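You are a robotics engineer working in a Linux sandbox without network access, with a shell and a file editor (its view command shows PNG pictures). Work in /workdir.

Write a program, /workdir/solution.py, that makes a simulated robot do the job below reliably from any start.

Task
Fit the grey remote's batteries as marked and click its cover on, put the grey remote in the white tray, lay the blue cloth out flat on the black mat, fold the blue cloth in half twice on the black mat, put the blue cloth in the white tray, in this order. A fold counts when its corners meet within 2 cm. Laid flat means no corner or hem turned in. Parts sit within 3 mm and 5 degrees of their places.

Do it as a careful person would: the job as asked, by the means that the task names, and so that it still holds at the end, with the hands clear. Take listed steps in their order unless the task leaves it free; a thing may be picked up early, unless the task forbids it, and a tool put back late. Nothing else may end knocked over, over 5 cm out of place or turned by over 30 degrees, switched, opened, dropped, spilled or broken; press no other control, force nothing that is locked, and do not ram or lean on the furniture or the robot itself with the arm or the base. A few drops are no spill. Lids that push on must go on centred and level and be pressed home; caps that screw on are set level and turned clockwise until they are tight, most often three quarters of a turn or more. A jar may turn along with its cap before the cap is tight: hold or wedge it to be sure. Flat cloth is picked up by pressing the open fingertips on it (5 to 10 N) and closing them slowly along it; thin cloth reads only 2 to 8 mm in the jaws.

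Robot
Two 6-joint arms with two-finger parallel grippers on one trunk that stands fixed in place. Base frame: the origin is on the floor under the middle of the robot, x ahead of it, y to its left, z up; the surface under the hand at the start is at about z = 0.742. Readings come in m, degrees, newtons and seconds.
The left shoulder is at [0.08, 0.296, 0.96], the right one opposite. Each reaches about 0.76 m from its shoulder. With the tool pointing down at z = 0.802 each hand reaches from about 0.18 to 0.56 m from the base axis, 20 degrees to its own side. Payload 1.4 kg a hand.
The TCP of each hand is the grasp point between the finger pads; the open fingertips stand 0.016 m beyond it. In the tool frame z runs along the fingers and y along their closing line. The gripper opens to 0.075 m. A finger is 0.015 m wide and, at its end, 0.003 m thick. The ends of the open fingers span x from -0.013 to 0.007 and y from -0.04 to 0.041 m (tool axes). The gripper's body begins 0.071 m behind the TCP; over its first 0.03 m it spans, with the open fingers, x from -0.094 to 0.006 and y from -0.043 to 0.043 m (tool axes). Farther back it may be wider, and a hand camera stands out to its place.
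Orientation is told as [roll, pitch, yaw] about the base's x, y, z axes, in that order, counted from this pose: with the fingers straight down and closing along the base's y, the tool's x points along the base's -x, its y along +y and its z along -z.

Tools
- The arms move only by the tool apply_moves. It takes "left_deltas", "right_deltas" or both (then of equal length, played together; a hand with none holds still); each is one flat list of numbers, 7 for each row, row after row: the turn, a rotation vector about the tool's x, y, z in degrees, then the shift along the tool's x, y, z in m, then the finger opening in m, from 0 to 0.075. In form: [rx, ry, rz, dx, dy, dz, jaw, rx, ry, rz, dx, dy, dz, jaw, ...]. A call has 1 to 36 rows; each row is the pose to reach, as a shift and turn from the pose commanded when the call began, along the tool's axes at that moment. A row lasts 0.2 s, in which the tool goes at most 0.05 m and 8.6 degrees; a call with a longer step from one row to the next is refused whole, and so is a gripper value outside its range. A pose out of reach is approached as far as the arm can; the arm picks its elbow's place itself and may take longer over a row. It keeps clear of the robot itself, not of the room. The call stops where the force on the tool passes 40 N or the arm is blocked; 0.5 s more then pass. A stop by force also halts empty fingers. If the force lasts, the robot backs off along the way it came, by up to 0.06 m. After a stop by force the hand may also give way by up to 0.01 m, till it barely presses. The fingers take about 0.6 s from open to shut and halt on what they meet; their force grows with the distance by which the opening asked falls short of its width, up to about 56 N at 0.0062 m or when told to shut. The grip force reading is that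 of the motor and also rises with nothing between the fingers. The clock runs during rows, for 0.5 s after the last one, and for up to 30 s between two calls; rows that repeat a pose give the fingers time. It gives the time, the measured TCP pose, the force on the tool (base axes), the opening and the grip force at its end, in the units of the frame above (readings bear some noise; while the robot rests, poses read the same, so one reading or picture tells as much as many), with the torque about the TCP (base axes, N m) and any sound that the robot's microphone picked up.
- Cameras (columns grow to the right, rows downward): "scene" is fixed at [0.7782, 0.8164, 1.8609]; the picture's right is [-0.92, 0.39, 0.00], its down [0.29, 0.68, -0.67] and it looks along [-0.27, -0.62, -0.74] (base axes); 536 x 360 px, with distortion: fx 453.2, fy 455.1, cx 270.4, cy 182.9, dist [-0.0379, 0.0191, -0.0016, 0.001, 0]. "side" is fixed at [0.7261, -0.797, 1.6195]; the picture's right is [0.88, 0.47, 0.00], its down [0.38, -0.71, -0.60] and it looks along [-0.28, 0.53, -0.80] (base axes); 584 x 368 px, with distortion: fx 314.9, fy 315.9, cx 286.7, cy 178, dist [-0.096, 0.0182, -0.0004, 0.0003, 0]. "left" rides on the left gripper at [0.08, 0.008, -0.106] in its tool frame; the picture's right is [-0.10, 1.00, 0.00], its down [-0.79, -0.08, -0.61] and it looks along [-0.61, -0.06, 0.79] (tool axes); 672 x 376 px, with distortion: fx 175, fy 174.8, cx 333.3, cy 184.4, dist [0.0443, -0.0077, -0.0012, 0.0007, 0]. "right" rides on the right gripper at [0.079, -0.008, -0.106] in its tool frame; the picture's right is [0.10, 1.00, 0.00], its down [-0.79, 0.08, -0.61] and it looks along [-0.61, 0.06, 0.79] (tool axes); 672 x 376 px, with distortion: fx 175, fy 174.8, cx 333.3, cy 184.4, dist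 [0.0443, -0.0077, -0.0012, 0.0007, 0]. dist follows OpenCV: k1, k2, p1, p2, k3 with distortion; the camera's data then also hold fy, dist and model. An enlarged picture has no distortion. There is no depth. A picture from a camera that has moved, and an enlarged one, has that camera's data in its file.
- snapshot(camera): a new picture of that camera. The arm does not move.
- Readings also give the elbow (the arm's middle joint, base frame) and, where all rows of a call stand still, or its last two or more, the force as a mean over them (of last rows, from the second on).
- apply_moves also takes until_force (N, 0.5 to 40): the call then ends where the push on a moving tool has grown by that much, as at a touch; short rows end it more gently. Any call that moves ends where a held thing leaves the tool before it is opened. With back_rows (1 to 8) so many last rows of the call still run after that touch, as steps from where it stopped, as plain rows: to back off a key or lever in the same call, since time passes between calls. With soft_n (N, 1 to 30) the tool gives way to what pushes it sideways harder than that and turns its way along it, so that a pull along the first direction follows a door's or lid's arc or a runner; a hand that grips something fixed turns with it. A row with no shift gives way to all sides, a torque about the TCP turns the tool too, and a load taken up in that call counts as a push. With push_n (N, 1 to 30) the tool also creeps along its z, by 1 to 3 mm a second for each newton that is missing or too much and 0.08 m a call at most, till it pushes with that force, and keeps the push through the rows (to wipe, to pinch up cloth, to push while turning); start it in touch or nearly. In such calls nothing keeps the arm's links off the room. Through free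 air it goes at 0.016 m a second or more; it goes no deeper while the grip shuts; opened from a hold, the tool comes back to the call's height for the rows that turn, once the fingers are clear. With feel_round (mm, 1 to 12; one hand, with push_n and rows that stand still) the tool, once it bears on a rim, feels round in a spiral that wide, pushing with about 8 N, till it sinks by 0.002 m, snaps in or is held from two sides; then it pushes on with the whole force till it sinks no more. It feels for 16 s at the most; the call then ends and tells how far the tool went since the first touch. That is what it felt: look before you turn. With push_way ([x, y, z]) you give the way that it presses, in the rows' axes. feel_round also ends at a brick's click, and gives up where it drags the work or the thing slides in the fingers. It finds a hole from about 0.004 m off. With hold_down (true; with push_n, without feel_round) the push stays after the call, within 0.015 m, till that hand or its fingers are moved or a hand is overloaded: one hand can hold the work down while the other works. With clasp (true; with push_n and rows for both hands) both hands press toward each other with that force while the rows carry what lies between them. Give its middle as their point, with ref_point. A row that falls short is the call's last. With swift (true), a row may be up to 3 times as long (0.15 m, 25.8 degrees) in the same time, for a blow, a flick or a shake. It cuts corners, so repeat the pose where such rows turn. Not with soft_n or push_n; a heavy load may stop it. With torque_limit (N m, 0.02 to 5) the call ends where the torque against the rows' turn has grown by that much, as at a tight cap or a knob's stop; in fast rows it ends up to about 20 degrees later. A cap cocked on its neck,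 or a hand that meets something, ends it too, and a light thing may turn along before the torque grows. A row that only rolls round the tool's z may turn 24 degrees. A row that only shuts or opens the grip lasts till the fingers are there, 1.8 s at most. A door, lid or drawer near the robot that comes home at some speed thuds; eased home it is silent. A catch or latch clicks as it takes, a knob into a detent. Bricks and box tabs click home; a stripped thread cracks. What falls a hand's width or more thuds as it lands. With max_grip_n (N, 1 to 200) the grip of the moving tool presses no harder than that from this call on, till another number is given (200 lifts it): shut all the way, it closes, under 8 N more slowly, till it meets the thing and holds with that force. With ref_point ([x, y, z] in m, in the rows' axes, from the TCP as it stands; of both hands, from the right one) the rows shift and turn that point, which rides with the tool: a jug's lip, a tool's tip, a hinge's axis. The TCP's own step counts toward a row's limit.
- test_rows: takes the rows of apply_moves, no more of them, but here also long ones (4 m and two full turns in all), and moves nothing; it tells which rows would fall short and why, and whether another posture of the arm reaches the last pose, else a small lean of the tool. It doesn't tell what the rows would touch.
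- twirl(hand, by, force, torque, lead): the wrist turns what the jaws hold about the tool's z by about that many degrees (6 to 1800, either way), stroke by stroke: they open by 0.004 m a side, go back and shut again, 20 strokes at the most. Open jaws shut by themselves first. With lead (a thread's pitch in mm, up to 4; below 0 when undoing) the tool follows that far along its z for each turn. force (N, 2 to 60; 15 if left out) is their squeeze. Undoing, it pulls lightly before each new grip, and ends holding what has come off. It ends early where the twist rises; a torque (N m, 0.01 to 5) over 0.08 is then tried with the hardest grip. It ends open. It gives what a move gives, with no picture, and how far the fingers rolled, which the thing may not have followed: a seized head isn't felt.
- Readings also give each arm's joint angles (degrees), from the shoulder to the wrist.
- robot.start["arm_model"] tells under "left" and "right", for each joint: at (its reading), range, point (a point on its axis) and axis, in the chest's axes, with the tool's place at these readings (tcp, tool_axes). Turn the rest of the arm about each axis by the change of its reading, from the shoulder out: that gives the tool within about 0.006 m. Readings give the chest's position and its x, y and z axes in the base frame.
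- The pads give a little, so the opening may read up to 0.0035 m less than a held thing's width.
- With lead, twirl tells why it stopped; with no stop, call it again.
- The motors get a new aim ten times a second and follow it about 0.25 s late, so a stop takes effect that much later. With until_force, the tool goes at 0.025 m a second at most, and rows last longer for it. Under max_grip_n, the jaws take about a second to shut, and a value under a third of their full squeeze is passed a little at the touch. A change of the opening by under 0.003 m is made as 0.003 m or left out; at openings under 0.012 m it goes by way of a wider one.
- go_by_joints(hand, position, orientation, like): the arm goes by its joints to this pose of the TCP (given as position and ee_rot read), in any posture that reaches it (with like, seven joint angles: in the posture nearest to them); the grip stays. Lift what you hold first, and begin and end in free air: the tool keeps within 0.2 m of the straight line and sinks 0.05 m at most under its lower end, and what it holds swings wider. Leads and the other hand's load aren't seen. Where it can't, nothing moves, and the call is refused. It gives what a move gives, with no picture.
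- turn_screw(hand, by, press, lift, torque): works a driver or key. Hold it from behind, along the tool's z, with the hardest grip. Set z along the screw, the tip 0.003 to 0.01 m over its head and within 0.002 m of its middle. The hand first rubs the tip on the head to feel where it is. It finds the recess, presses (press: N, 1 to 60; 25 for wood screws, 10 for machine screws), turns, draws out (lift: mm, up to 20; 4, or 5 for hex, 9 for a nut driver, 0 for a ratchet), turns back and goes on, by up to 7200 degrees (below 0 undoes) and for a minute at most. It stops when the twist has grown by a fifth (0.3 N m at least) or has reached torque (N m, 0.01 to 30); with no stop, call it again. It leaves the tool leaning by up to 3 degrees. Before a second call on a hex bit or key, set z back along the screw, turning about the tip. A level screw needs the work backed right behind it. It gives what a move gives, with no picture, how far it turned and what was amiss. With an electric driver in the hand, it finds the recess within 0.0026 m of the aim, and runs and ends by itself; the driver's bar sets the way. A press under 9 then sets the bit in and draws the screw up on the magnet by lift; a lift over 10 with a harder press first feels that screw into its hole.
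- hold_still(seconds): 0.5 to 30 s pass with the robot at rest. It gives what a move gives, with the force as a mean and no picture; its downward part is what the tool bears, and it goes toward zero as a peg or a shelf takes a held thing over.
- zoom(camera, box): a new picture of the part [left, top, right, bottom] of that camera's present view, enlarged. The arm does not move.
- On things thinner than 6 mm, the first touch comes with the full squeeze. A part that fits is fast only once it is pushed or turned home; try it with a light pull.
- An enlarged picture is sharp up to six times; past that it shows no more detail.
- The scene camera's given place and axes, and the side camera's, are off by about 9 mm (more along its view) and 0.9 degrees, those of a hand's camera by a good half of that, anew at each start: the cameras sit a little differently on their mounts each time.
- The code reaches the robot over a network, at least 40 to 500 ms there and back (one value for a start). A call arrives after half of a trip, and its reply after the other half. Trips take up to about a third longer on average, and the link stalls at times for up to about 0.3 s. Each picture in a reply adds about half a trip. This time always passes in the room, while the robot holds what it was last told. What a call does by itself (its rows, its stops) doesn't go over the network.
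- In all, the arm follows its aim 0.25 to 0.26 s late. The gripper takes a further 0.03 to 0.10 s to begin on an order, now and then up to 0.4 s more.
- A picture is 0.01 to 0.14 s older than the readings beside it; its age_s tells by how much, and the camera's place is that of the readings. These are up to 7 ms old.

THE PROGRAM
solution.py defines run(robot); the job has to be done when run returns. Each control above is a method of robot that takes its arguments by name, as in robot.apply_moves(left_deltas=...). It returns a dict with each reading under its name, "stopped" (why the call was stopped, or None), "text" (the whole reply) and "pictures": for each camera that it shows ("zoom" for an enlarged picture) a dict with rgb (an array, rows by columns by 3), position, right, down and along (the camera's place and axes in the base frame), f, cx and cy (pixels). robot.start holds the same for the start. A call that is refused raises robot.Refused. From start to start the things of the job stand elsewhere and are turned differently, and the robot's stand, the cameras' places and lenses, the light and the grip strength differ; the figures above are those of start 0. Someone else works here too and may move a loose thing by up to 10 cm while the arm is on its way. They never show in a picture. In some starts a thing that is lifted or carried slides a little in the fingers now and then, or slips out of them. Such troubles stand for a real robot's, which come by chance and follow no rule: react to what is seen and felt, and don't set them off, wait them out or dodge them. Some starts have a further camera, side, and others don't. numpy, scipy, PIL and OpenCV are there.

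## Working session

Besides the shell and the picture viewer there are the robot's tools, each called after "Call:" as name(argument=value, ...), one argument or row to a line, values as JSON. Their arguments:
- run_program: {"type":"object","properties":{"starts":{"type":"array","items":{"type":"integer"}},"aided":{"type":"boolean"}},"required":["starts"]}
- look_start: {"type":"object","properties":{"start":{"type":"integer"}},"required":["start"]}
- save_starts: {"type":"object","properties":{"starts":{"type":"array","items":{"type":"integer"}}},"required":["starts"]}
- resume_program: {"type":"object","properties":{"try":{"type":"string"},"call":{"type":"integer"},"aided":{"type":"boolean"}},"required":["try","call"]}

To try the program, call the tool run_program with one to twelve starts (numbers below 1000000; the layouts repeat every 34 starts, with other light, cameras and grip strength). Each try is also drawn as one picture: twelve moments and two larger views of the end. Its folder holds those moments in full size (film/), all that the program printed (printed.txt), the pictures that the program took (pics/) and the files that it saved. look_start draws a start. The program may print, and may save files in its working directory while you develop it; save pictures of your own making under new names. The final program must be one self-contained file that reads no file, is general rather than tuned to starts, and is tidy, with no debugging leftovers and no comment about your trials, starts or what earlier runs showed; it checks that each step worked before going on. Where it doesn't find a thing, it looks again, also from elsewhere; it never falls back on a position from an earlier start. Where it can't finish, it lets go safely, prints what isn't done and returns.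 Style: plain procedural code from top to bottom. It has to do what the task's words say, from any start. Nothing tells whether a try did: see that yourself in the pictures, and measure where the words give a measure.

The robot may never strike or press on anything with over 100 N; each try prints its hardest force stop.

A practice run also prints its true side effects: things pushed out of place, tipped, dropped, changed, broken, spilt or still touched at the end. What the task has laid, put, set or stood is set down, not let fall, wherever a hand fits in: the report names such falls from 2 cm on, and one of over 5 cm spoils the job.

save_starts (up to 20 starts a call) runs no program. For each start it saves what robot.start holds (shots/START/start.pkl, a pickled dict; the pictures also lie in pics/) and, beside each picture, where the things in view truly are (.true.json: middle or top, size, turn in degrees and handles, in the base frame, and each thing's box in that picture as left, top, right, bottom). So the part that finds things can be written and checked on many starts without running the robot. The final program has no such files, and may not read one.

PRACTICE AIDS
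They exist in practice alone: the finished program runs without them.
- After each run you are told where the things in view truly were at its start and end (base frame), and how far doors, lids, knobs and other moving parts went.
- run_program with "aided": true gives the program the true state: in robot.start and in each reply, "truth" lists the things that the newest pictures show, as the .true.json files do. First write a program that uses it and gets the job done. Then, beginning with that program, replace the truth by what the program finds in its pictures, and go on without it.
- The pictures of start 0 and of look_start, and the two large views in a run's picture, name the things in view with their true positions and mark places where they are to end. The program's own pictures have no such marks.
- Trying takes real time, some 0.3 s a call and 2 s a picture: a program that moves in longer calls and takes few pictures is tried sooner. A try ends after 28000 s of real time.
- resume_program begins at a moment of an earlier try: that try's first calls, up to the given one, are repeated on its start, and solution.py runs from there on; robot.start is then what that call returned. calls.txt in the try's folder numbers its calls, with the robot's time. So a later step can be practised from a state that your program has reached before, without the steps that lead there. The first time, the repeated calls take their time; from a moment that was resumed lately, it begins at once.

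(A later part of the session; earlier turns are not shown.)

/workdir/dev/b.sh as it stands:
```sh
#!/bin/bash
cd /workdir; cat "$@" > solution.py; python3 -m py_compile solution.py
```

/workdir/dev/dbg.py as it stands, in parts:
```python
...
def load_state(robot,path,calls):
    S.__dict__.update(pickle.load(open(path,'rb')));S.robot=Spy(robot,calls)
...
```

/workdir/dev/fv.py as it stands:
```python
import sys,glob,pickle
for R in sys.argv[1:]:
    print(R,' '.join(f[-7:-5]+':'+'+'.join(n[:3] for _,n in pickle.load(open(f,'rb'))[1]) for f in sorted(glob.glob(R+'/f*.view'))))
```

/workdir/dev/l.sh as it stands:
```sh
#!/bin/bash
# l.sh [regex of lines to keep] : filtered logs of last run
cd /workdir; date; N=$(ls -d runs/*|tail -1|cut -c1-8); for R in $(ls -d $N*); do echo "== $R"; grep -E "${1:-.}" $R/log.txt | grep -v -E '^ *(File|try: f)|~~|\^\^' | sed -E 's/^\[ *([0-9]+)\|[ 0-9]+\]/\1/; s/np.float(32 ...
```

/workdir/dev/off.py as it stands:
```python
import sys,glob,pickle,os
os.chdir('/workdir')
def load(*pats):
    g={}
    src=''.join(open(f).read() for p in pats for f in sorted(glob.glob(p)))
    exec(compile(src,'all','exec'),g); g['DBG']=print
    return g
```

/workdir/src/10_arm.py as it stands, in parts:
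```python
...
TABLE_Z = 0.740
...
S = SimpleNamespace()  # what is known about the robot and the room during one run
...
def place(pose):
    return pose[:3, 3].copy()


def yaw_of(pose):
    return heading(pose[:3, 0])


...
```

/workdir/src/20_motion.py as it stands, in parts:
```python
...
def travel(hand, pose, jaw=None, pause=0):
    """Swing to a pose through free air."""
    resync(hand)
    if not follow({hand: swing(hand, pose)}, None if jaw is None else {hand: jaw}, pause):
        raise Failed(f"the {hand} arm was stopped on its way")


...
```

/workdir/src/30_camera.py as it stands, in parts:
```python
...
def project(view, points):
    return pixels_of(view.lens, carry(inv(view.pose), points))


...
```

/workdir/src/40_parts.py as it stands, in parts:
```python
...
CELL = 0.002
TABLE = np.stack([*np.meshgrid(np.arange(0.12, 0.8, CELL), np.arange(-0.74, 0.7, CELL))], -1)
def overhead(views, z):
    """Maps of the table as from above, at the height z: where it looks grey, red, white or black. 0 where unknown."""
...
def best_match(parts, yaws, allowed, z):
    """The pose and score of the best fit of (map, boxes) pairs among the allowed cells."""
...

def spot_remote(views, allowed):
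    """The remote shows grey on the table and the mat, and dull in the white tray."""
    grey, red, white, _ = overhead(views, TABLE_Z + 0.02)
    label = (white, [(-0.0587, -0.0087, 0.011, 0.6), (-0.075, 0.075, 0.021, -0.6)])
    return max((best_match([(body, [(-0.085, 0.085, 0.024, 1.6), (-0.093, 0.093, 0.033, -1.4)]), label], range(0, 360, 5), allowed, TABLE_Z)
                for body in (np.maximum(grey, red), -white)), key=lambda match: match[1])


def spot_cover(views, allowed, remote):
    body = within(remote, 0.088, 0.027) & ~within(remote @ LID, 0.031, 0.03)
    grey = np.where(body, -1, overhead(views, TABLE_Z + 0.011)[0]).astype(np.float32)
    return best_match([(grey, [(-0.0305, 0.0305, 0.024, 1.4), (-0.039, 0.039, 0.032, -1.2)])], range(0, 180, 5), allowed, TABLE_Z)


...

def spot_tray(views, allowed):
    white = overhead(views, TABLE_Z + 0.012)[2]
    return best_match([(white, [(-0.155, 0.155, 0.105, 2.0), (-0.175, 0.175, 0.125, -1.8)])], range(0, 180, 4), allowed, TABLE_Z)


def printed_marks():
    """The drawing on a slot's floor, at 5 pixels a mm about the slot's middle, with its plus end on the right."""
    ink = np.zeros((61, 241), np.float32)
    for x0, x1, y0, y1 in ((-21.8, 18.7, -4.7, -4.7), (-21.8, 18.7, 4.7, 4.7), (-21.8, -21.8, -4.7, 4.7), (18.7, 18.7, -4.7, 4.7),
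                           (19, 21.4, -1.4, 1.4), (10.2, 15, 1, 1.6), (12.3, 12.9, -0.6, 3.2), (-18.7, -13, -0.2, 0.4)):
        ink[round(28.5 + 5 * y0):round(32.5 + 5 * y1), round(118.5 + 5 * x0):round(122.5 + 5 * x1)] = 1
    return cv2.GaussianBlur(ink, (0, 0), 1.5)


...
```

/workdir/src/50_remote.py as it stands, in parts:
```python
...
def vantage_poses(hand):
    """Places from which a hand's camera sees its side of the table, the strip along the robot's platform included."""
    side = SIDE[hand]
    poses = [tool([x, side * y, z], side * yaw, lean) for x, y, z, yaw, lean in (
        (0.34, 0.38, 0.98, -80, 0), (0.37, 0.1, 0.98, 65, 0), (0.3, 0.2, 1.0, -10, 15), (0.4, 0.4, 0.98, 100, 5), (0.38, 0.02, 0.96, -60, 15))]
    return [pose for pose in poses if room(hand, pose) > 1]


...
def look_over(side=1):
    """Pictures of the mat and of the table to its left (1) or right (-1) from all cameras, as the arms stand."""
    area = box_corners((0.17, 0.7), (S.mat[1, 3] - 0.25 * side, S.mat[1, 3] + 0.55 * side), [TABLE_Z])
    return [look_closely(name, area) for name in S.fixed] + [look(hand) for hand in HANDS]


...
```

Call:
run_program(
  starts=[2,5,6,7,8,10],
  aided=true,
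)

```text
start 2: the program ran to its end; ended at 349 s after 225 calls; force stops 0; side effects: none; picture: runs/048_start2/film.png
truly, at the start (base frame, m): grey remote middle [0.391, 0.263, 0.751], turned 94.0 degrees; red battery middle [0.315, 0.407, 0.747], turned -74.0 degrees; red battery middle [0.241, 0.15, 0.747], turned -165.0 degrees; battery cover middle [0.251, 0.209, 0.746], turned -87.0 degrees; white tray top [0.407, -0.463, 0.744], turned -75.0 degrees; blue cloth middle [0.616, 0.302, 0.759], its own corners [[0.524, 0.337, 0.741], [0.553, 0.224, 0.741], [0.681, 0.277, 0.741], [0.604, 0.385, 0.751]], 26% lying open; black mat top [0.436, -0.08, 0.742], turned -90.0 degrees; battery rest middle [0.269, 0.3, 0.745], turned -90.0 degrees
truly, at the end (base frame, m): grey remote middle [0.303, -0.488, 0.755], turned -75.0 degrees; red battery middle [0.284, -0.45, 0.756], turned -75.0 degrees; red battery middle [0.301, -0.445, 0.756], turned -75.0 degrees; battery cover middle [0.293, -0.448, 0.761], turned 105.0 degrees; white tray top [0.407, -0.463, 0.744], turned -75.0 degrees; blue cloth middle [0.616, 0.302, 0.759], its own corners [[0.524, 0.337, 0.741], [0.553, 0.224, 0.741], [0.681, 0.277, 0.741], [0.604, 0.385, 0.751]], 26% lying open; black mat top [0.436, -0.08, 0.742], turned -90.0 degrees; white tray middle [0.407, -0.463, 0.752], turned -75.0 degrees; battery rest middle [0.269, 0.3, 0.745], turned -90.0 degrees; round lens middle [0.336, -0.755, 0.758], turned -90.0 degrees; round lens middle [0.286, -0.755, 0.758], turned -90.0 degrees

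start 5: the program ran to its end; ended at 449 s after 241 calls; force stops 0; side effects: none; picture: runs/048_start5/film.png
truly, at the start (base frame, m): grey remote middle [0.374, 0.261, 0.752], turned -105.0 degrees; red battery middle [0.229, 0.31, 0.747], turned -67.0 degrees; red battery middle [0.373, 0.436, 0.747], turned -39.0 degrees; battery cover middle [0.246, 0.233, 0.746], turned -108.0 degrees; white tray top [0.502, -0.415, 0.744], turned -71.0 degrees; blue cloth middle [0.554, 0.313, 0.762], its own corners [[0.455, 0.348, 0.741], [0.481, 0.244, 0.741], [0.615, 0.288, 0.742], [0.55, 0.426, 0.741]], 24% lying open; black mat top [0.436, -0.03, 0.742], turned -90.0 degrees; battery rest middle [0.269, 0.35, 0.745], turned -90.0 degrees
truly, at the end (base frame, m): grey remote middle [0.403, -0.449, 0.755], turned -71.0 degrees; red battery middle [0.381, -0.412, 0.756], turned -71.0 degrees; red battery middle [0.398, -0.406, 0.756], turned -71.0 degrees; battery cover middle [0.389, -0.409, 0.761], turned 109.0 degrees; white tray top [0.502, -0.415, 0.744], turned -71.0 degrees; blue cloth middle [0.554, 0.313, 0.762], its own corners [[0.455, 0.348, 0.741], [0.481, 0.244, 0.741], [0.615, 0.288, 0.742], [0.55, 0.426, 0.741]], 24% lying open; black mat top [0.436, -0.03, 0.742], turned -90.0 degrees; battery rest middle [0.27, 0.351, 0.745], turned -89.0 degrees; white tray middle [0.502, -0.415, 0.752], turned -71.0 degrees; round lens middle [0.336, -0.705, 0.758], turned -90.0 degrees; round lens middle [0.286, -0.705, 0.758], turned -90.0 degrees; round lens middle [0.336, -0.745, 0.758], turned -90.0 degrees; round lens middle [0.286, -0.745, 0.758], turned -90.0 degrees
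the battery has moved; trying again

start 6: the program ran to its end; ended at 447 s after 280 calls; force stops 0; side effects: none; picture: runs/048_start6/film.png
truly, at the start (base frame, m): grey remote middle [0.435, 0.175, 0.751], turned -81.0 degrees; red battery middle [0.342, 0.366, 0.747], turned -64.0 degrees; red battery middle [0.525, 0.309, 0.747], turned 86.0 degrees; battery cover middle [0.303, 0.148, 0.746], turned -129.0 degrees; white tray top [0.47, -0.489, 0.744], turned -96.0 degrees; blue cloth middle [0.642, 0.252, 0.763], its own corners [[0.552, 0.298, 0.741], [0.576, 0.18, 0.741], [0.687, 0.23, 0.81], [0.633, 0.343, 0.741]], 22% lying open; black mat top [0.486, -0.13, 0.742], turned -90.0 degrees; battery rest middle [0.319, 0.25, 0.745], turned -90.0 degrees
truly, at the end (base frame, m): grey remote middle [0.569, -0.499, 0.766], turned -95.0 degrees; red battery middle [0.564, -0.457, 0.761], turned -95.0 degrees; red battery middle [0.582, -0.459, 0.76], turned -94.0 degrees; battery cover middle [0.573, -0.457, 0.765], turned -94.0 degrees; white tray top [0.447, -0.617, 0.744], turned -121.0 degrees; blue cloth middle [0.642, 0.252, 0.763], its own corners [[0.552, 0.298, 0.741], [0.576, 0.18, 0.741], [0.687, 0.23, 0.81], [0.633, 0.343, 0.741]], 22% lying open; black mat top [0.486, -0.13, 0.742], turned -90.0 degrees; white tray middle [0.447, -0.617, 0.752], turned -121.0 degrees; battery rest middle [0.319, 0.25, 0.745], turned -90.0 degrees; round lens middle [0.386, -0.805, 0.758], turned -90.0 degrees; round lens middle [0.336, -0.805, 0.758], turned -90.0 degrees; round lens middle [0.386, -0.845, 0.758], turned -90.0 degrees; round lens middle [0.336, -0.845, 0.758], turned -90.0 degrees; round lens middle [0.386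, -0.885, 0.758], turned -90.0 degrees; round lens middle [0.336, -0.885, 0.758], turned -90.0 degrees; peg board middle [0.361, -0.905, 0.748], turned -90.0 degrees
the remote does not lie in the tray; trying again
the right hand cannot take the remote; trying again
the right hand cannot take the remote; trying again
the right hand cannot take the remote; trying again
the right hand cannot take the remote; trying again

start 7: the program ran to its end; ended at 521 s after 406 calls; force stops 0; side effects: none; picture: runs/048_start7/film.png
truly, at the start (base frame, m): grey remote middle [0.45, 0.211, 0.752], turned -77.0 degrees; red battery middle [0.295, 0.245, 0.747], turned 2.0 degrees; red battery middle [0.472, 0.393, 0.747], turned -5.0 degrees; battery cover middle [0.291, 0.175, 0.746], turned 105.0 degrees; white tray top [0.45, -0.471, 0.744], turned -105.0 degrees; blue cloth middle [0.641, 0.314, 0.761], its own corners [[0.551, 0.368, 0.741], [0.567, 0.254, 0.741], [0.711, 0.283, 0.742], [0.632, 0.405, 0.741]], 25% lying open; black mat top [0.486, -0.08, 0.742], turned -90.0 degrees; battery rest middle [0.319, 0.3, 0.745], turned -90.0 degrees
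truly, at the end (base frame, m): grey remote middle [0.542, -0.496, 0.755], turned 75.0 degrees; red battery middle [0.523, -0.534, 0.756], turned 75.0 degrees; red battery middle [0.54, -0.539, 0.756], turned 75.0 degrees; battery cover middle [0.531, -0.537, 0.761], turned 74.0 degrees; white tray top [0.45, -0.471, 0.744], turned -105.0 degrees; blue cloth middle [0.641, 0.314, 0.761], its own corners [[0.551, 0.368, 0.741], [0.567, 0.254, 0.741], [0.711, 0.283, 0.742], [0.632, 0.405, 0.741]], 25% lying open; black mat top [0.486, -0.08, 0.742], turned -90.0 degrees; white tray middle [0.45, -0.471, 0.752], turned -105.0 degrees; battery rest middle [0.319, 0.3, 0.745], turned -90.0 degrees; round lens middle [0.386, -0.755, 0.758], turned -90.0 degrees; round lens middle [0.336, -0.755, 0.758], turned -90.0 degrees
the battery is not home; trying again
the battery is not home; trying again
the battery is not home; trying again
the battery is not home; trying again

start 8: the program ran to its end; ended at 332 s after 230 calls; force stops 0; side effects: none; picture: runs/048_start8/film.png
truly, at the start (base frame, m): grey remote middle [0.406, 0.234, 0.751], turned -92.0 degrees; red battery middle [0.48, 0.271, 0.747], turned 59.0 degrees; red battery middle [0.283, 0.205, 0.747], turned -93.0 degrees; battery cover middle [0.329, 0.208, 0.746], turned -85.0 degrees; white tray top [0.534, -0.468, 0.744], turned -84.0 degrees; blue cloth middle [0.645, 0.216, 0.76], its own corners [[0.569, 0.257, 0.741], [0.577, 0.153, 0.741], [0.72, 0.204, 0.741], [0.62, 0.285, 0.753]], 26% lying open; black mat top [0.486, -0.08, 0.742], turned -90.0 degrees; battery rest middle [0.319, 0.3, 0.745], turned -90.0 degrees
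truly, at the end (base frame, m): grey remote middle [0.427, -0.477, 0.755], turned -85.0 degrees; red battery middle [0.433, -0.434, 0.756], turned -86.0 degrees; red battery middle [0.414, -0.436, 0.756], turned -85.0 degrees; battery cover middle [0.424, -0.435, 0.761], turned 95.0 degrees; white tray top [0.534, -0.468, 0.744], turned -84.0 degrees; blue cloth middle [0.645, 0.216, 0.76], its own corners [[0.569, 0.257, 0.741], [0.577, 0.153, 0.741], [0.72, 0.204, 0.741], [0.62, 0.285, 0.753]], 26% lying open; black mat top [0.486, -0.08, 0.742], turned -90.0 degrees; battery rest middle [0.319, 0.3, 0.745], turned -90.0 degrees; white tray middle [0.534, -0.468, 0.752], turned -84.0 degrees

start 10: the program ran to its end; ended at 444 s after 276 calls; force stops 0; side effects: none; picture: runs/048_start10/film.png
truly, at the start (base frame, m): grey remote middle [0.456, 0.295, 0.751], turned -90.0 degrees; red battery middle [0.353, 0.207, 0.747], turned -140.0 degrees; red battery middle [0.311, 0.287, 0.747], turned -90.0 degrees; battery cover middle [0.53, 0.24, 0.746], turned 72.0 degrees; white tray top [0.507, -0.42, 0.744], turned -86.0 degrees; blue cloth middle [0.687, 0.319, 0.766], its own corners [[0.601, 0.359, 0.741], [0.633, 0.24, 0.741], [0.757, 0.29, 0.741], [0.657, 0.409, 0.741]], 20% lying open; black mat top [0.536, -0.03, 0.742], turned -90.0 degrees; battery rest middle [0.369, 0.35, 0.745], turned -90.0 degrees
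truly, at the end (base frame, m): grey remote middle [0.401, -0.429, 0.755], turned 94.0 degrees; red battery middle [0.394, -0.472, 0.756], turned 94.0 degrees; red battery middle [0.413, -0.471, 0.756], turned 94.0 degrees; battery cover middle [0.404, -0.471, 0.761], turned -87.0 degrees; white tray top [0.507, -0.421, 0.744], turned -86.0 degrees; blue cloth middle [0.687, 0.319, 0.766], its own corners [[0.601, 0.359, 0.741], [0.633, 0.24, 0.741], [0.757, 0.29, 0.741], [0.657, 0.409, 0.741]], 20% lying open; black mat top [0.536, -0.03, 0.742], turned -90.0 degrees; white tray middle [0.507, -0.421, 0.752], turned -86.0 degrees; battery rest middle [0.369, 0.35, 0.745], turned -90.0 degrees; round lens middle [0.386, -0.705, 0.758], turned -90.0 degrees; round lens middle [0.436, -0.705, 0.758], turned -90.0 degrees; round lens middle [0.386, -0.745, 0.758], turned -90.0 degrees; round lens middle [0.436, -0.745, 0.758], turned -90.0 degrees; round lens middle [0.386, -0.785, 0.758], turned -90.0 degrees; round lens middle [0.436, -0.785, 0.758], turned -90.0 degrees
```

```bash
cd /workdir; sed -i 's/s\/ +\/ \/g/s\/ +\/ \/g; s\/\\.0\\b\/\/g/' dev/l.sh; W=125 dev/l.sh "snap|fitted|MISHAP|STATE|search remote|Error|Failed|stopped"
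```

```text
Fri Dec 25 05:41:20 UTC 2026
== runs/048_start10
74 STATE cal call 35
81 search remote [0.448 0.294 0.74 ] 90 1.15
149 >> call 89 ['heard: snap']
162 fitted battery [ 0.3 0.4 -0.3] [0.3 0.6 0.4] 0.52 True
179 fitted battery [-1.4 0.3 1.8] [1.4 0.3 2.1] 0.73 True
241 fitted battery [-2.2 0.3 5.1] [2.2 0.5 5.7] 0.62 False
249 >> call 149 ['heard: snap']
256 fitted battery [-2.7 0.1 4.7] [2.7 0.1 5.2] 0.67 True
268 fitted battery [-3.2 0.2 5.3] [3.2 0.2 5.6] 0.66 True
282 fitted battery [-2.9 0.1 4.8] [2.9 0.1 5. ] 0.66 True
282 STATE two call 177
329 >> call 207 ['heard: snap']
346 fitted cover [ 0.1 0. -1.1] [0.1 0.1 1.5] 0.93 True
361 fitted cover [ 0. -0. -1.] [0.1 0.1 1.4] 0.98 True
361 STATE closed call 228
408 STATE stowed call 255
414 search remote [ 0.422 -0.346 0.74 ] -175 0.74
414 search remote [ 0.424 -0.346 0.74 ] -175 0.82
424 search remote [ 0.434 -0.514 0.74 ] -175 0.8
424 search remote [ 0.464 -0.334 0.74 ] -175 0.67
433 search remote [ 0.434 -0.514 0.74 ] -175 0.81
433 search remote [ 0.4 -0.436 0.74 ] -85 0.8
443 search remote [ 0.434 -0.514 0.74 ] -175 0.82
443 search remote [ 0.422 -0.348 0.74 ] -175 0.88
== runs/048_start2
67 STATE cal call 33
74 search remote [0.382 0.264 0.74 ] -85 1.24
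161 fitted battery [-0.9 0.1 -0.1] [0.9 0.1 1. ] 0.61 False
168 >> call 97 ['heard: snap']
174 fitted battery [3.1 0.1 2.2] [3.1 0.1 2.9] 0.56 True
215 >> call 129 ['heard: snap']
223 fitted battery [-0.2 0.3 -0.5] [0.2 0.4 1.4] 0.61 True
237 fitted battery [ 0.4 0.4 -0.8] [0.4 0.4 1.2] 0.71 True
237 STATE two call 146
268 >> call 172 ['heard: snap']
276 fitted cover [-0.4 -0.1 -0.5] [0.4 0.1 0.6] 0.93 True
292 fitted cover [-0.4 -0.1 -0.3] [0.4 0.1 0.3] 0.93 True
292 STATE closed call 191
342 STATE stowed call 219
348 search remote [ 0.31 -0.402 0.74 ] -165 0.76
348 search remote [ 0.31 -0.402 0.74 ] -165 0.87
== runs/048_start5
84 STATE cal call 35
94 search remote [0.356 0.256 0.74 ] 75 1.25
191 >> call 92 ['heard: snap']
199 fitted battery [ 0.5 -0. -0.9] [0.8 0.6 4.9] 0.9 True
214 fitted battery [ 0.8 0. -0.1] [0.8 0.2 1.5] 0.73 True
234 MISHAP the battery has moved
277 >> call 145 ['heard: snap']
286 fitted battery [-1. 0.2 1.5] [1. 0.2 1.9] 0.85 True
302 fitted battery [-0.8 0.2 0.7] [0.8 0.2 1. ] 0.9 True
302 STATE two call 161
347 >> call 188 ['heard: snap']
366 fitted cover [ 0.1 -0. -0.3] [0.1 0.1 0.4] 0.95 True
385 fitted cover [ 0.2 0. -0.5] [0.2 0. 0.5] 0.97 True
385 STATE closed call 208
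439 STATE stowed call 235
446 search remote [ 0.386 -0.366 0.74 ] -160 0.75
446 search remote [ 0.384 -0.368 0.74 ] -160 0.89
== runs/048_start6
77 STATE cal call 39
84 search remote [0.436 0.196 0.74 ] 100 1.1
156 >> call 94 ['heard: snap']
170 fitted battery [-0. 0. -0.8] [0. 0.1 0.9] 0.56 True
187 fitted battery [ 0.7 0.2 -0.2] [0.7 0.4 0.2] 0.52 True
245 fitted battery [ 3.5 -0.2 4.4] [3.5 0.4 5.8] 0.62 False
257 >> call 160 ['heard: snap']
264 fitted battery [ 0.7 0.1 -0.3] [0.7 0.2 0.6] 0.74 True
264 STATE two call 166
308 >> call 193 ['heard: snap']
317 fitted cover [-0.3 -0. -0.3] [0.3 0.3 0.4] 0.94 True
332 fitted cover [-0.2 -0.1 -0.4] [0.3 0.3 0.4] 0.91 True
332 STATE closed call 211
384 MISHAP the remote does not lie in the tray
398 MISHAP the right hand cannot take the remote
414 MISHAP the right hand cannot take the remote
430 MISHAP the right hand cannot take the remote
446 MISHAP the right hand cannot take the remote
 raise Failed(f"too many mishaps")
<run_path>.Failed: too many mishaps
== runs/048_start7
68 STATE cal call 37
75 search remote [0.45 0.202 0.74 ] 105 1.21
130 >> call 86 ['heard: snap']
137 fitted battery [-1. 0.2 2.1] [1. 0.2 2.3] 0.84 True
151 fitted battery [-0.8 0. 0.2] [0.8 0.1 0.5] 0.83 True
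187 >> call 132 ['heard: snap']
193 fitted battery [0. 0. 0.8] [0.7 0.2 6.7] 0.73 True
205 fitted battery [0.3 0.1 5.7] [0.4 0.1 6.6] 0.72 True
217 fitted battery [0.1 0. 5.1] [0.1 0.1 5.7] 0.66 True
228 fitted battery [-0. 0.1 5.3] [0.1 0.2 6.5] 0.68 True
228 MISHAP the battery is not home
231 fitted battery [-3. 0.1 4.9] [3. 0.2 5.6] 0.82 True
242 fitted battery [0. 0.1 5.6] [0. 0.2 6. ] 0.68 True
252 fitted battery [ 0.3 -0.1 5. ] [0.3 0.1 6.5] 0.64 True
268 fitted battery [0.4 0. 5.7] [0.4 0.1 6.5] 0.74 True
268 MISHAP the battery is not home
270 fitted battery [0.4 0. 5.1] [0.4 0. 5.3] 0.67 True
281 fitted battery [0.2 0. 6.1] [0.2 0. 6.5] 0.66 True
293 fitted battery [-0. 0.1 6.3] [0. 0.1 6.9] 0.7 True
307 fitted battery [0.2 0. 5.8] [0.3 0.1 7.2] 0.72 True
307 MISHAP the battery is not home
310 fitted battery [-2.9 0.1 4.7] [2.9 0.2 5.5] 0.78 True
325 fitted battery [0.3 0.1 5.8] [0.3 0.1 6.1] 0.72 True
340 fitted battery [0.3 0. 5.1] [0.3 0. 6.3] 0.65 True
351 fitted battery [0.3 0.1 5.7] [0.3 0.1 6.6] 0.73 True
351 MISHAP the battery is not home
354 fitted battery [0.1 0. 5.3] [0.1 0. 6.6] 0.68 True
366 fitted battery [0. 0. 5.5] [0.1 0.1 6.1] 0.7 True
380 fitted battery [ 0.4 -0. 5.6] [0.4 0. 6.6] 0.7 True
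391 fitted battery [ 0.7 -0.1 4.5] [0.7 0.1 4.5] 0.69 True
391 STATE two call 313
422 >> call 339 ['heard: snap']
433 fitted cover [ 0.1 0.1 -0.6] [0.1 0.3 0.7] 0.98 True
445 fitted cover [ 0.2 0. -0.5] [0.2 0.2 0.5] 0.98 True
445 STATE closed call 355
489 STATE stowed call 385
494 search remote [ 0.546 -0.418 0.74 ] -15 0.76
494 search remote [ 0.548 -0.42 0.74 ] -15 0.81
504 search remote [ 0.546 -0.418 0.74 ] -15 0.75
504 search remote [ 0.474 -0.386 0.74 ] -10 0.62
512 search remote [ 0.544 -0.418 0.74 ] -15 0.75
512 search remote [ 0.52 -0.412 0.74 ] -15 0.83
521 search remote [ 0.544 -0.418 0.74 ] -15 0.77
521 search remote [ 0.546 -0.42 0.74 ] -15 0.86
== runs/048_start8
72 STATE cal call 37
79 search remote [0.41 0.246 0.74 ] 85 1.23
149 fitted battery [ 0.9 -0.1 -0.6] [1.3 0.9 4.8] 0.74 False
157 >> call 102 ['heard: snap']
163 fitted battery [-0.1 -0.1 -1.1] [0.1 0.3 1.8] 0.83 True
208 fitted battery [-2.4 0.4 7.2] [2.4 0.4 7.7] 0.82 False
217 >> call 148 ['heard: snap']
222 fitted battery [0.7 0.2 2.8] [0.8 0.2 3.8] 0.67 True
222 STATE two call 153
256 >> call 180 ['heard: snap']
268 fitted cover [ 0.2 0.1 -0.5] [0.2 0.1 0.6] 0.99 True
280 fitted cover [ 0.2 0. -0.4] [0.2 0.1 0.4] 0.99 True
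280 STATE closed call 196
326 STATE stowed call 224
331 search remote [ 0.454 -0.374 0.74 ] -175 0.78
331 search remote [ 0.456 -0.382 0.74 ] -175 0.86
```

```bash
cd /workdir; grep -A1 "fitted" runs/048_start7/log.txt | sed -n 7,12p | cut -c1-150; grep -E "tray|put down|slid \[.*\]$" runs/048_start6/log.txt | tail -8| cut -c1-170; python3 dev/fv.py runs/048_start{7,10,6} | cut -c1-420; python3 - <<'E'
import cv2
ims=[]
for f,box in (('048_start7/f18',(250,30,430,250)),('048_start7/f20',(250,30,430,250)),('048_start10/f18',(250,30,430,250)),('048_start10/f11',(250,30,430,250))):
    im=cv2.imread('runs/%s.png'%f)[box[1]:box[3],box[0]:box[2]];ims.append(cv2.resize(im,None,fx=2.3,fy=2.3,interpolation=cv2.INTER_CUBIC))
cv2.imwrite('view/a.png',cv2.hconcat(ims))
E
```

```text
[  193| 172]   fitted battery [0.  0.  0.8] [0.7 0.2 6.7] 0.73 True
[  193| 173] TRUE [('red', [43.0, -9.0, 13.0], -180, 1), ('red', [42.0, 9.0, 12.0], -180, 9), ('bat', [-66.0, -157.0, 4.0], -122, 0)]
--
[  205| 183]   fitted battery [0.3 0.1 5.7] [0.4 0.1 6.6] 0.72 True
[  205| 184] TRUE [('red', [43.0, -9.0, 12.0], -180, 10), ('red', [42.0, 9.0, 12.0], -180, 9), ('bat', [-66.0, -157.0, 4.0], -122, 0)]
--
[  390| 392] search tray [ 0.45  -0.592  0.74 ] 148 0.4
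[  398| 402] tray [ 0.4533 -0.5977  0.7413] 149.67294211253818 0.48906560636182905
[  406| 412] search tray [ 0.45  -0.592  0.74 ] 148 0.4
[  414| 421] tray [ 0.4529 -0.5975  0.7411] 149.72698068317467 0.5239043824701195
[  422| 432] search tray [ 0.45  -0.592  0.74 ] 148 0.4
[  430| 442] tray [ 0.4536 -0.5977  0.7414] 149.72140081084265 0.5138888888888888
[  438| 453] search tray [ 0.45  -0.592  0.74 ] 148 0.4
[  446| 460] tray [ 0.4529 -0.5972  0.741 ] 149.69338997847223 0.562624254473161
runs/048_start7 01:rem 02:rem 03:rem 04:rem 05:bat 06:bat 07:bat+rem 08:rem 09:bat+rem 10:rem 11:bat+rem 12:bat 13:bat 14:bat+rem 15:rem 16:bat+rem 17:rem 18:bat+rem 19:rem 20:bat+rem 21:rem 22:bat+rem 23:rem 24:bat+rem 25:rem 26:bat+rem 27:rem 28:bat+rem 29:rem 30:bat+rem 31:rem 32:bat+rem 33:rem 34:bat+rem 35:rem 36:bat+rem 37:rem 38:bat+rem 39:rem 40:bat+rem 41:rem 42:bat+rem 43:rem 44:bat+rem 45:rem 46:bat+rem 47
runs/048_start10 01:rem 02:rem 03:rem 04:rem 05:bat 06:bat 07:bat+rem 08:rem 09:bat+rem 10:rem 11:bat+rem 12:bat 13:bat 14:bat+rem 15:rem 16:bat+rem 17:rem 18:bat+rem 19:rem 20:bat+rem 21:rem 22:bat+rem 23:cov 24:cov 25:cov+rem 26:rem 27:cov+rem 28:rem 29:cov+rem 30:tra 31:rem 32:rem 33:rem 34:rem
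runs/048_start6 01:rem 02:rem 03:rem 04:rem 05:bat 06:bat 07:bat+rem 08:rem 09:bat+rem 10:rem 11:bat+rem 12:bat 13:bat 14:bat+rem 15:rem 16:bat+rem 17:rem 18:bat+rem 19:cov 20:cov 21:cov+rem 22:rem 23:cov+rem 24:rem 25:cov+rem 26:tra 27:rem 28:rem 29:rem 30:rem 31:tra 32:tra 33:tra 34:tra
```

View /workdir/view/a.png

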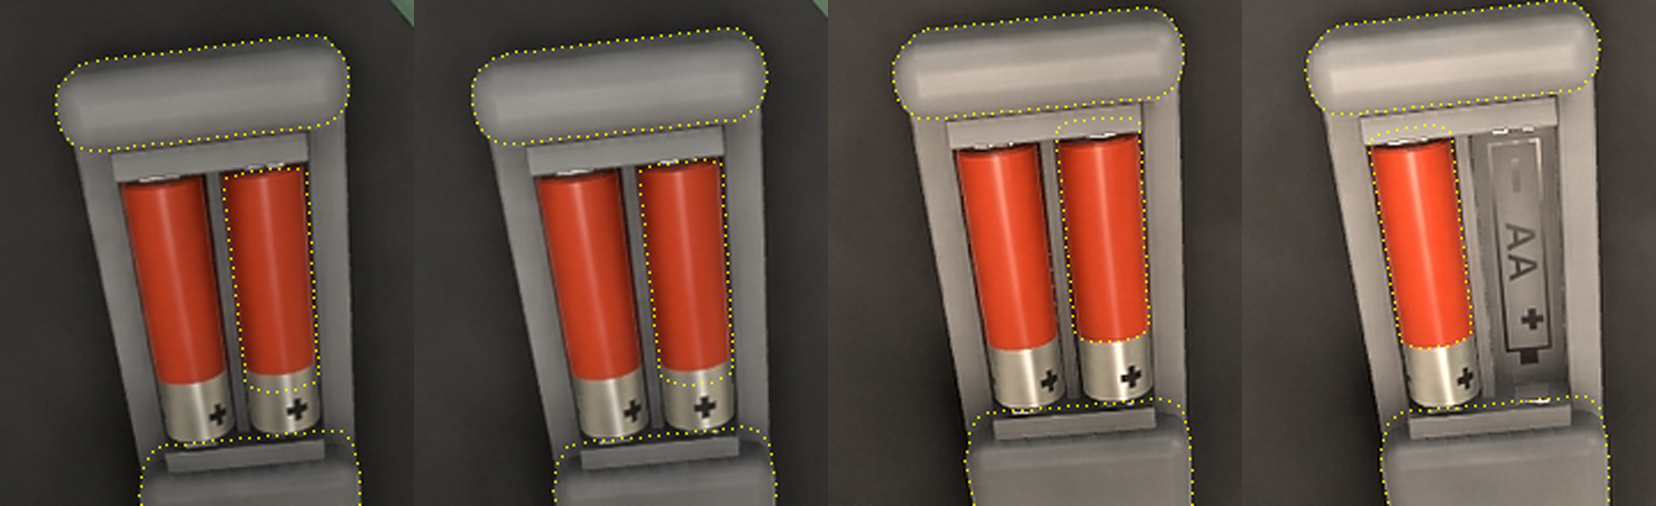

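```bash
cd /workdir; cat > dev/e10.py <<'E'


@guard
def run(robot):
    load_state(robot,'/workdir/runs/048_start7/stowed.pkl',385)
    V=[]
    for pose in vantage_poses('right')[:3]:
        travel('right',pose,pause=2);V.append(look_over(-1))
    pickle.dump([[SimpleNamespace(**{k:x for k,x in v.__dict__.items() if k!='shades'}) for v in vs] for vs in V],open('views.pkl','wb'))
E
dev/b.sh src/[1-5]*.py dev/dbg.py dev/e10.py; python3 - <<'E'
import json,glob,numpy as np
o=[]
for s in range(34):
    d=json.load(open(glob.glob(f'/workdir/shots/{s}/pics/*scene.true.json')[0]));d=d if isinstance(d,list) else d['things']
    t=[x for x in d if x['name']=='white tray'][0];m=[x for x in d if x['name']=='black mat'][0];p=t.get('top') or t['centre']
    o.append('%d:(%.2f,%.2f,%d|%.2f) m(%.2f,%.2f)'%(s,p[0],p[1],t['yaw']+90,np.hypot(p[0]-.06,p[1]+.3),m['top'][0],m['top'][1]))
print(' '.join(o))
E
```

```text
0:(0.52,-0.47,20|0.48) m(0.49,-0.08) 1:(0.48,-0.42,23|0.44) m(0.44,-0.03) 2:(0.41,-0.46,15|0.38) m(0.44,-0.08) 3:(0.46,-0.47,-8|0.44) m(0.49,-0.08) 4:(0.48,-0.44,-3|0.45) m(0.49,-0.08) 5:(0.50,-0.41,19|0.46) m(0.44,-0.03) 6:(0.47,-0.49,-6|0.45) m(0.49,-0.13) 7:(0.45,-0.47,-15|0.43) m(0.49,-0.08) 8:(0.53,-0.47,6|0.50) m(0.49,-0.08) 9:(0.50,-0.53,0|0.50) m(0.49,-0.18) 10:(0.51,-0.42,4|0.46) m(0.54,-0.03) 11:(0.48,-0.51,-5|0.47) m(0.54,-0.13) 12:(0.38,-0.46,9|0.36) m(0.39,-0.08) 13:(0.47,-0.44,0|0.43) m(0.49,-0.08) 14:(0.51,-0.37,14|0.45) m(0.44,0.02) 15:(0.55,-0.52,-1|0.54) m(0.54,-0.18) 16:(0.38,-0.50,-1|0.38) m(0.44,-0.13) 17:(0.49,-0.45,-9|0.46) m(0.49,-0.08) 18:(0.35,-0.57,1|0.40) m(0.39,-0.18) 19:(0.43,-0.47,0|0.41) m(0.44,-0.13) 20:(0.47,-0.46,15|0.44) m(0.49,-0.08) 21:(0.40,-0.47,2|0.38) m(0.44,-0.08) 22:(0.51,-0.47,-15|0.48) m(0.54,-0.08) 23:(0.44,-0.33,1|0.38) m(0.49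,0.02) 24:(0.49,-0.47,2|0.46) m(0.54,-0.13) 25:(0.51,-0.38,-5|0.46) m(0.44,-0.03) 26:(0.39,-0.48,-5|0.38) m(0.39,-0.13) 27:(0.40,-0.32,3|0.34) m(0.44,0.02) 28:(0.46,-0.50,-15|0.45) m(0.49,-0.13) 29:(0.52,-0.49,4|0.49) m(0.49,-0.13) 30:(0.46,-0.46,6|0.43) m(0.49,-0.08) 31:(0.50,-0.47,-2|0.47) m(0.54,-0.13) 32:(0.38,-0.42,1|0.34) m(0.44,-0.03) 33:(0.52,-0.48,4|0.49) m(0.54,-0.13)
```

Call:
resume_program(
  try="048_start7",
  call=385,
)

```text
start 7: the program ran to its end; ended at 504 s after 15 calls; force stops 0; side effects: none; picture: runs/049_start7/film.png
truly, at the start (base frame, m): grey remote middle [0.45, 0.211, 0.752], turned -77.0 degrees; red battery middle [0.295, 0.245, 0.747], turned 2.0 degrees; red battery middle [0.472, 0.393, 0.747], turned -5.0 degrees; battery cover middle [0.291, 0.175, 0.746], turned 105.0 degrees; white tray top [0.45, -0.471, 0.744], turned -105.0 degrees; blue cloth middle [0.641, 0.314, 0.761], its own corners [[0.551, 0.368, 0.741], [0.567, 0.254, 0.741], [0.711, 0.283, 0.742], [0.632, 0.405, 0.741]], 25% lying open; black mat top [0.486, -0.08, 0.742], turned -90.0 degrees; battery rest middle [0.319, 0.3, 0.745], turned -90.0 degrees
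truly, at the end (base frame, m): grey remote middle [0.542, -0.496, 0.755], turned 75.0 degrees; red battery middle [0.523, -0.534, 0.756], turned 75.0 degrees; red battery middle [0.54, -0.539, 0.756], turned 75.0 degrees; battery cover middle [0.531, -0.537, 0.761], turned 74.0 degrees; white tray top [0.45, -0.471, 0.744], turned -105.0 degrees; blue cloth middle [0.641, 0.314, 0.761], its own corners [[0.551, 0.368, 0.741], [0.567, 0.254, 0.741], [0.711, 0.283, 0.742], [0.632, 0.405, 0.741]], 25% lying open; black mat top [0.486, -0.08, 0.742], turned -90.0 degrees; battery rest middle [0.319, 0.3, 0.745], turned -90.0 degrees; white tray middle [0.45, -0.471, 0.752], turned -105.0 degrees
```

```bash
cd /workdir; cat > /tmp/t.py <<'E'
import sys;sys.path.insert(0,'dev')
from off import *
g=load('src/[1-5]*.py','dev/dbg.py');globals().update(g)
S.__dict__.update(pickle.load(open('runs/048_start7/stowed.pkl','rb')))
V=pickle.load(open('runs/049_start7/views.pkl','rb'))
rows=[]
for vs in (V[0],V[0][-1:],V[1][-1:]):
    m=overhead(vs,TABLE_Z+.02)[:,30:240,60:270]
    v=vs[-1];px=project(v,np.dstack([TABLE,np.full(TABLE.shape[:2],.76)]))[30:240,60:270].astype(np.float32)
    rows.append(np.hstack([cv2.remap(v.rgb[...,::-1],px[...,0],px[...,1],1)]+[cv2.cvtColor(np.uint8(127+127*x),cv2.COLOR_GRAY2BGR) for x in (m[0],m[2])]))
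cv2.imwrite('view/a.png',cv2.resize(np.vstack(rows),None,fx=1.3,fy=1.3))
E
OMP_NUM_THREADS=1 python3 /tmp/t.py
```

```text
(no output)
```

View /workdir/view/a.png

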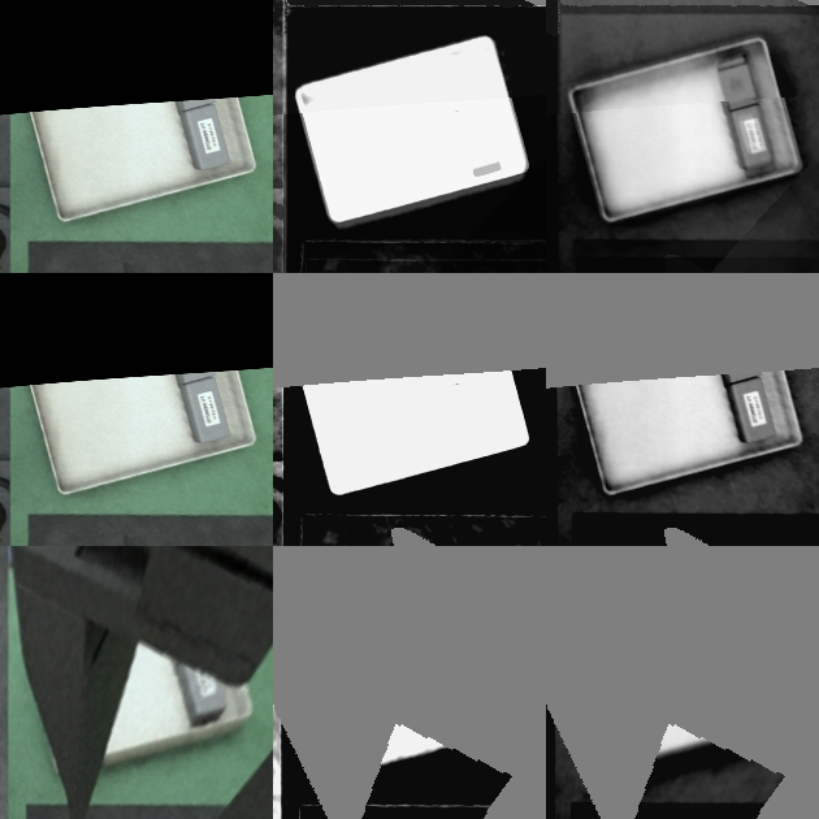

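```bash
cd /workdir; python3 - <<'E'
p='src/40_parts.py';s=open(p).read()
a=s.index("def spot_remote");b=s.index("def spot_cover")
s=s[:a]+'''def disc(diameter):
    return cv2.getStructuringElement(cv2.MORPH_ELLIPSE, (round(diameter / CELL) | 1,) * 2)


def spot_remote(views, allowed):
    """On the table the remote shows by its grey body, in the tray only by its label as a small white patch."""
    grey, red, white, _ = overhead(views, TABLE_Z + 0.02)
    label, body = (-0.0587, -0.0087, 0.011), (-0.075, 0.075, 0.021)
    small, large = (cv2.morphologyEx(cv2.blur(white, (3, 3)), cv2.MORPH_OPEN, disc(size)) for size in (0.014, 0.032))
    on_table = [(np.maximum(grey, red), [(-0.085, 0.085, 0.024, 1.6), (-0.093, 0.093, 0.033, -1.4)]), (white, [(*label, 0.6), (*body, -0.6)])]
    in_tray = [(small - large, [(*label, 1.0)]), (white, [(*body, -0.3), (*label, 0.1)]), (grey, [(*body, 0.4)])]
    return max((best_match(parts, range(0, 360, 5), allowed, TABLE_Z) for parts in (on_table, in_tray)), key=lambda match: match[1])


'''+s[b:]
a=s.index("def spot_tray");b=s.index("def printed_marks")
s=s[:a]+'''def spot_tray(views, allowed):
    grey = overhead(views, TABLE_Z + 0.012)[0]
    return best_match([(grey, [(-0.155, 0.155, 0.105, 2.0), (-0.175, 0.175, 0.125, -1.8)])], range(0, 180, 4), allowed, TABLE_Z)


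'''+s[b:]
open(p,'w').write(s)
E
cat > /tmp/t.py <<'E'
import sys;sys.path.insert(0,'dev')
from off import *
g=load('src/[1-5]*.py','dev/dbg.py');globals().update(g)
S.__dict__.update(pickle.load(open('runs/048_start7/stowed.pkl','rb')))
V=pickle.load(open('runs/049_start7/views.pkl','rb'))
bm=g['best_match']
def bm2(*a):
    r=bm(*a);print('   ',np.round(place(r[0]),3),round(yaw_of(r[0])),round(r[1],2));return r
g['best_match']=bm2
for vs in (V[0],V[0]+V[1],V[0][:1],V[0][-2:],V[2][-2:]):
    print(len(vs));spot_remote(vs,S.table);spot_tray(vs,S.table)
print(place(S.place['remote']),yaw_of(S.place['remote']),place(S.place['tray']))
E
OMP_NUM_THREADS=1 python3 /tmp/t.py
```

```text
4
    [ 0.546 -0.418  0.74 ] -15 0.78
    [ 0.55  -0.506  0.74 ] -105 0.83
    [ 0.454 -0.476  0.74 ] 164 0.78
8
    [ 0.546 -0.418  0.74 ] -15 0.76
    [ 0.55  -0.506  0.74 ] -100 0.88
    [ 0.454 -0.476  0.74 ] 164 0.79
1
    [ 0.502 -0.584  0.74 ] -15 0.77
    [ 0.588 -0.514  0.74 ] -110 0.97
    [ 0.452 -0.48   0.74 ] 164 0.74
2
    [ 0.548 -0.42   0.74 ] -15 0.81
    [ 0.57 -0.44  0.74] 75 0.79
    [ 0.454 -0.472  0.74 ] 164 0.61
2
    [ 0.52  -0.412  0.74 ] -15 0.82
    [ 0.544 -0.508  0.74 ] -120 0.79
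    [ 0.472 -0.488  0.74 ] 164 0.73
[ 0.5489 -0.5037  0.7468] -104.84611089507297 [ 0.4513 -0.4812  0.7401]
```

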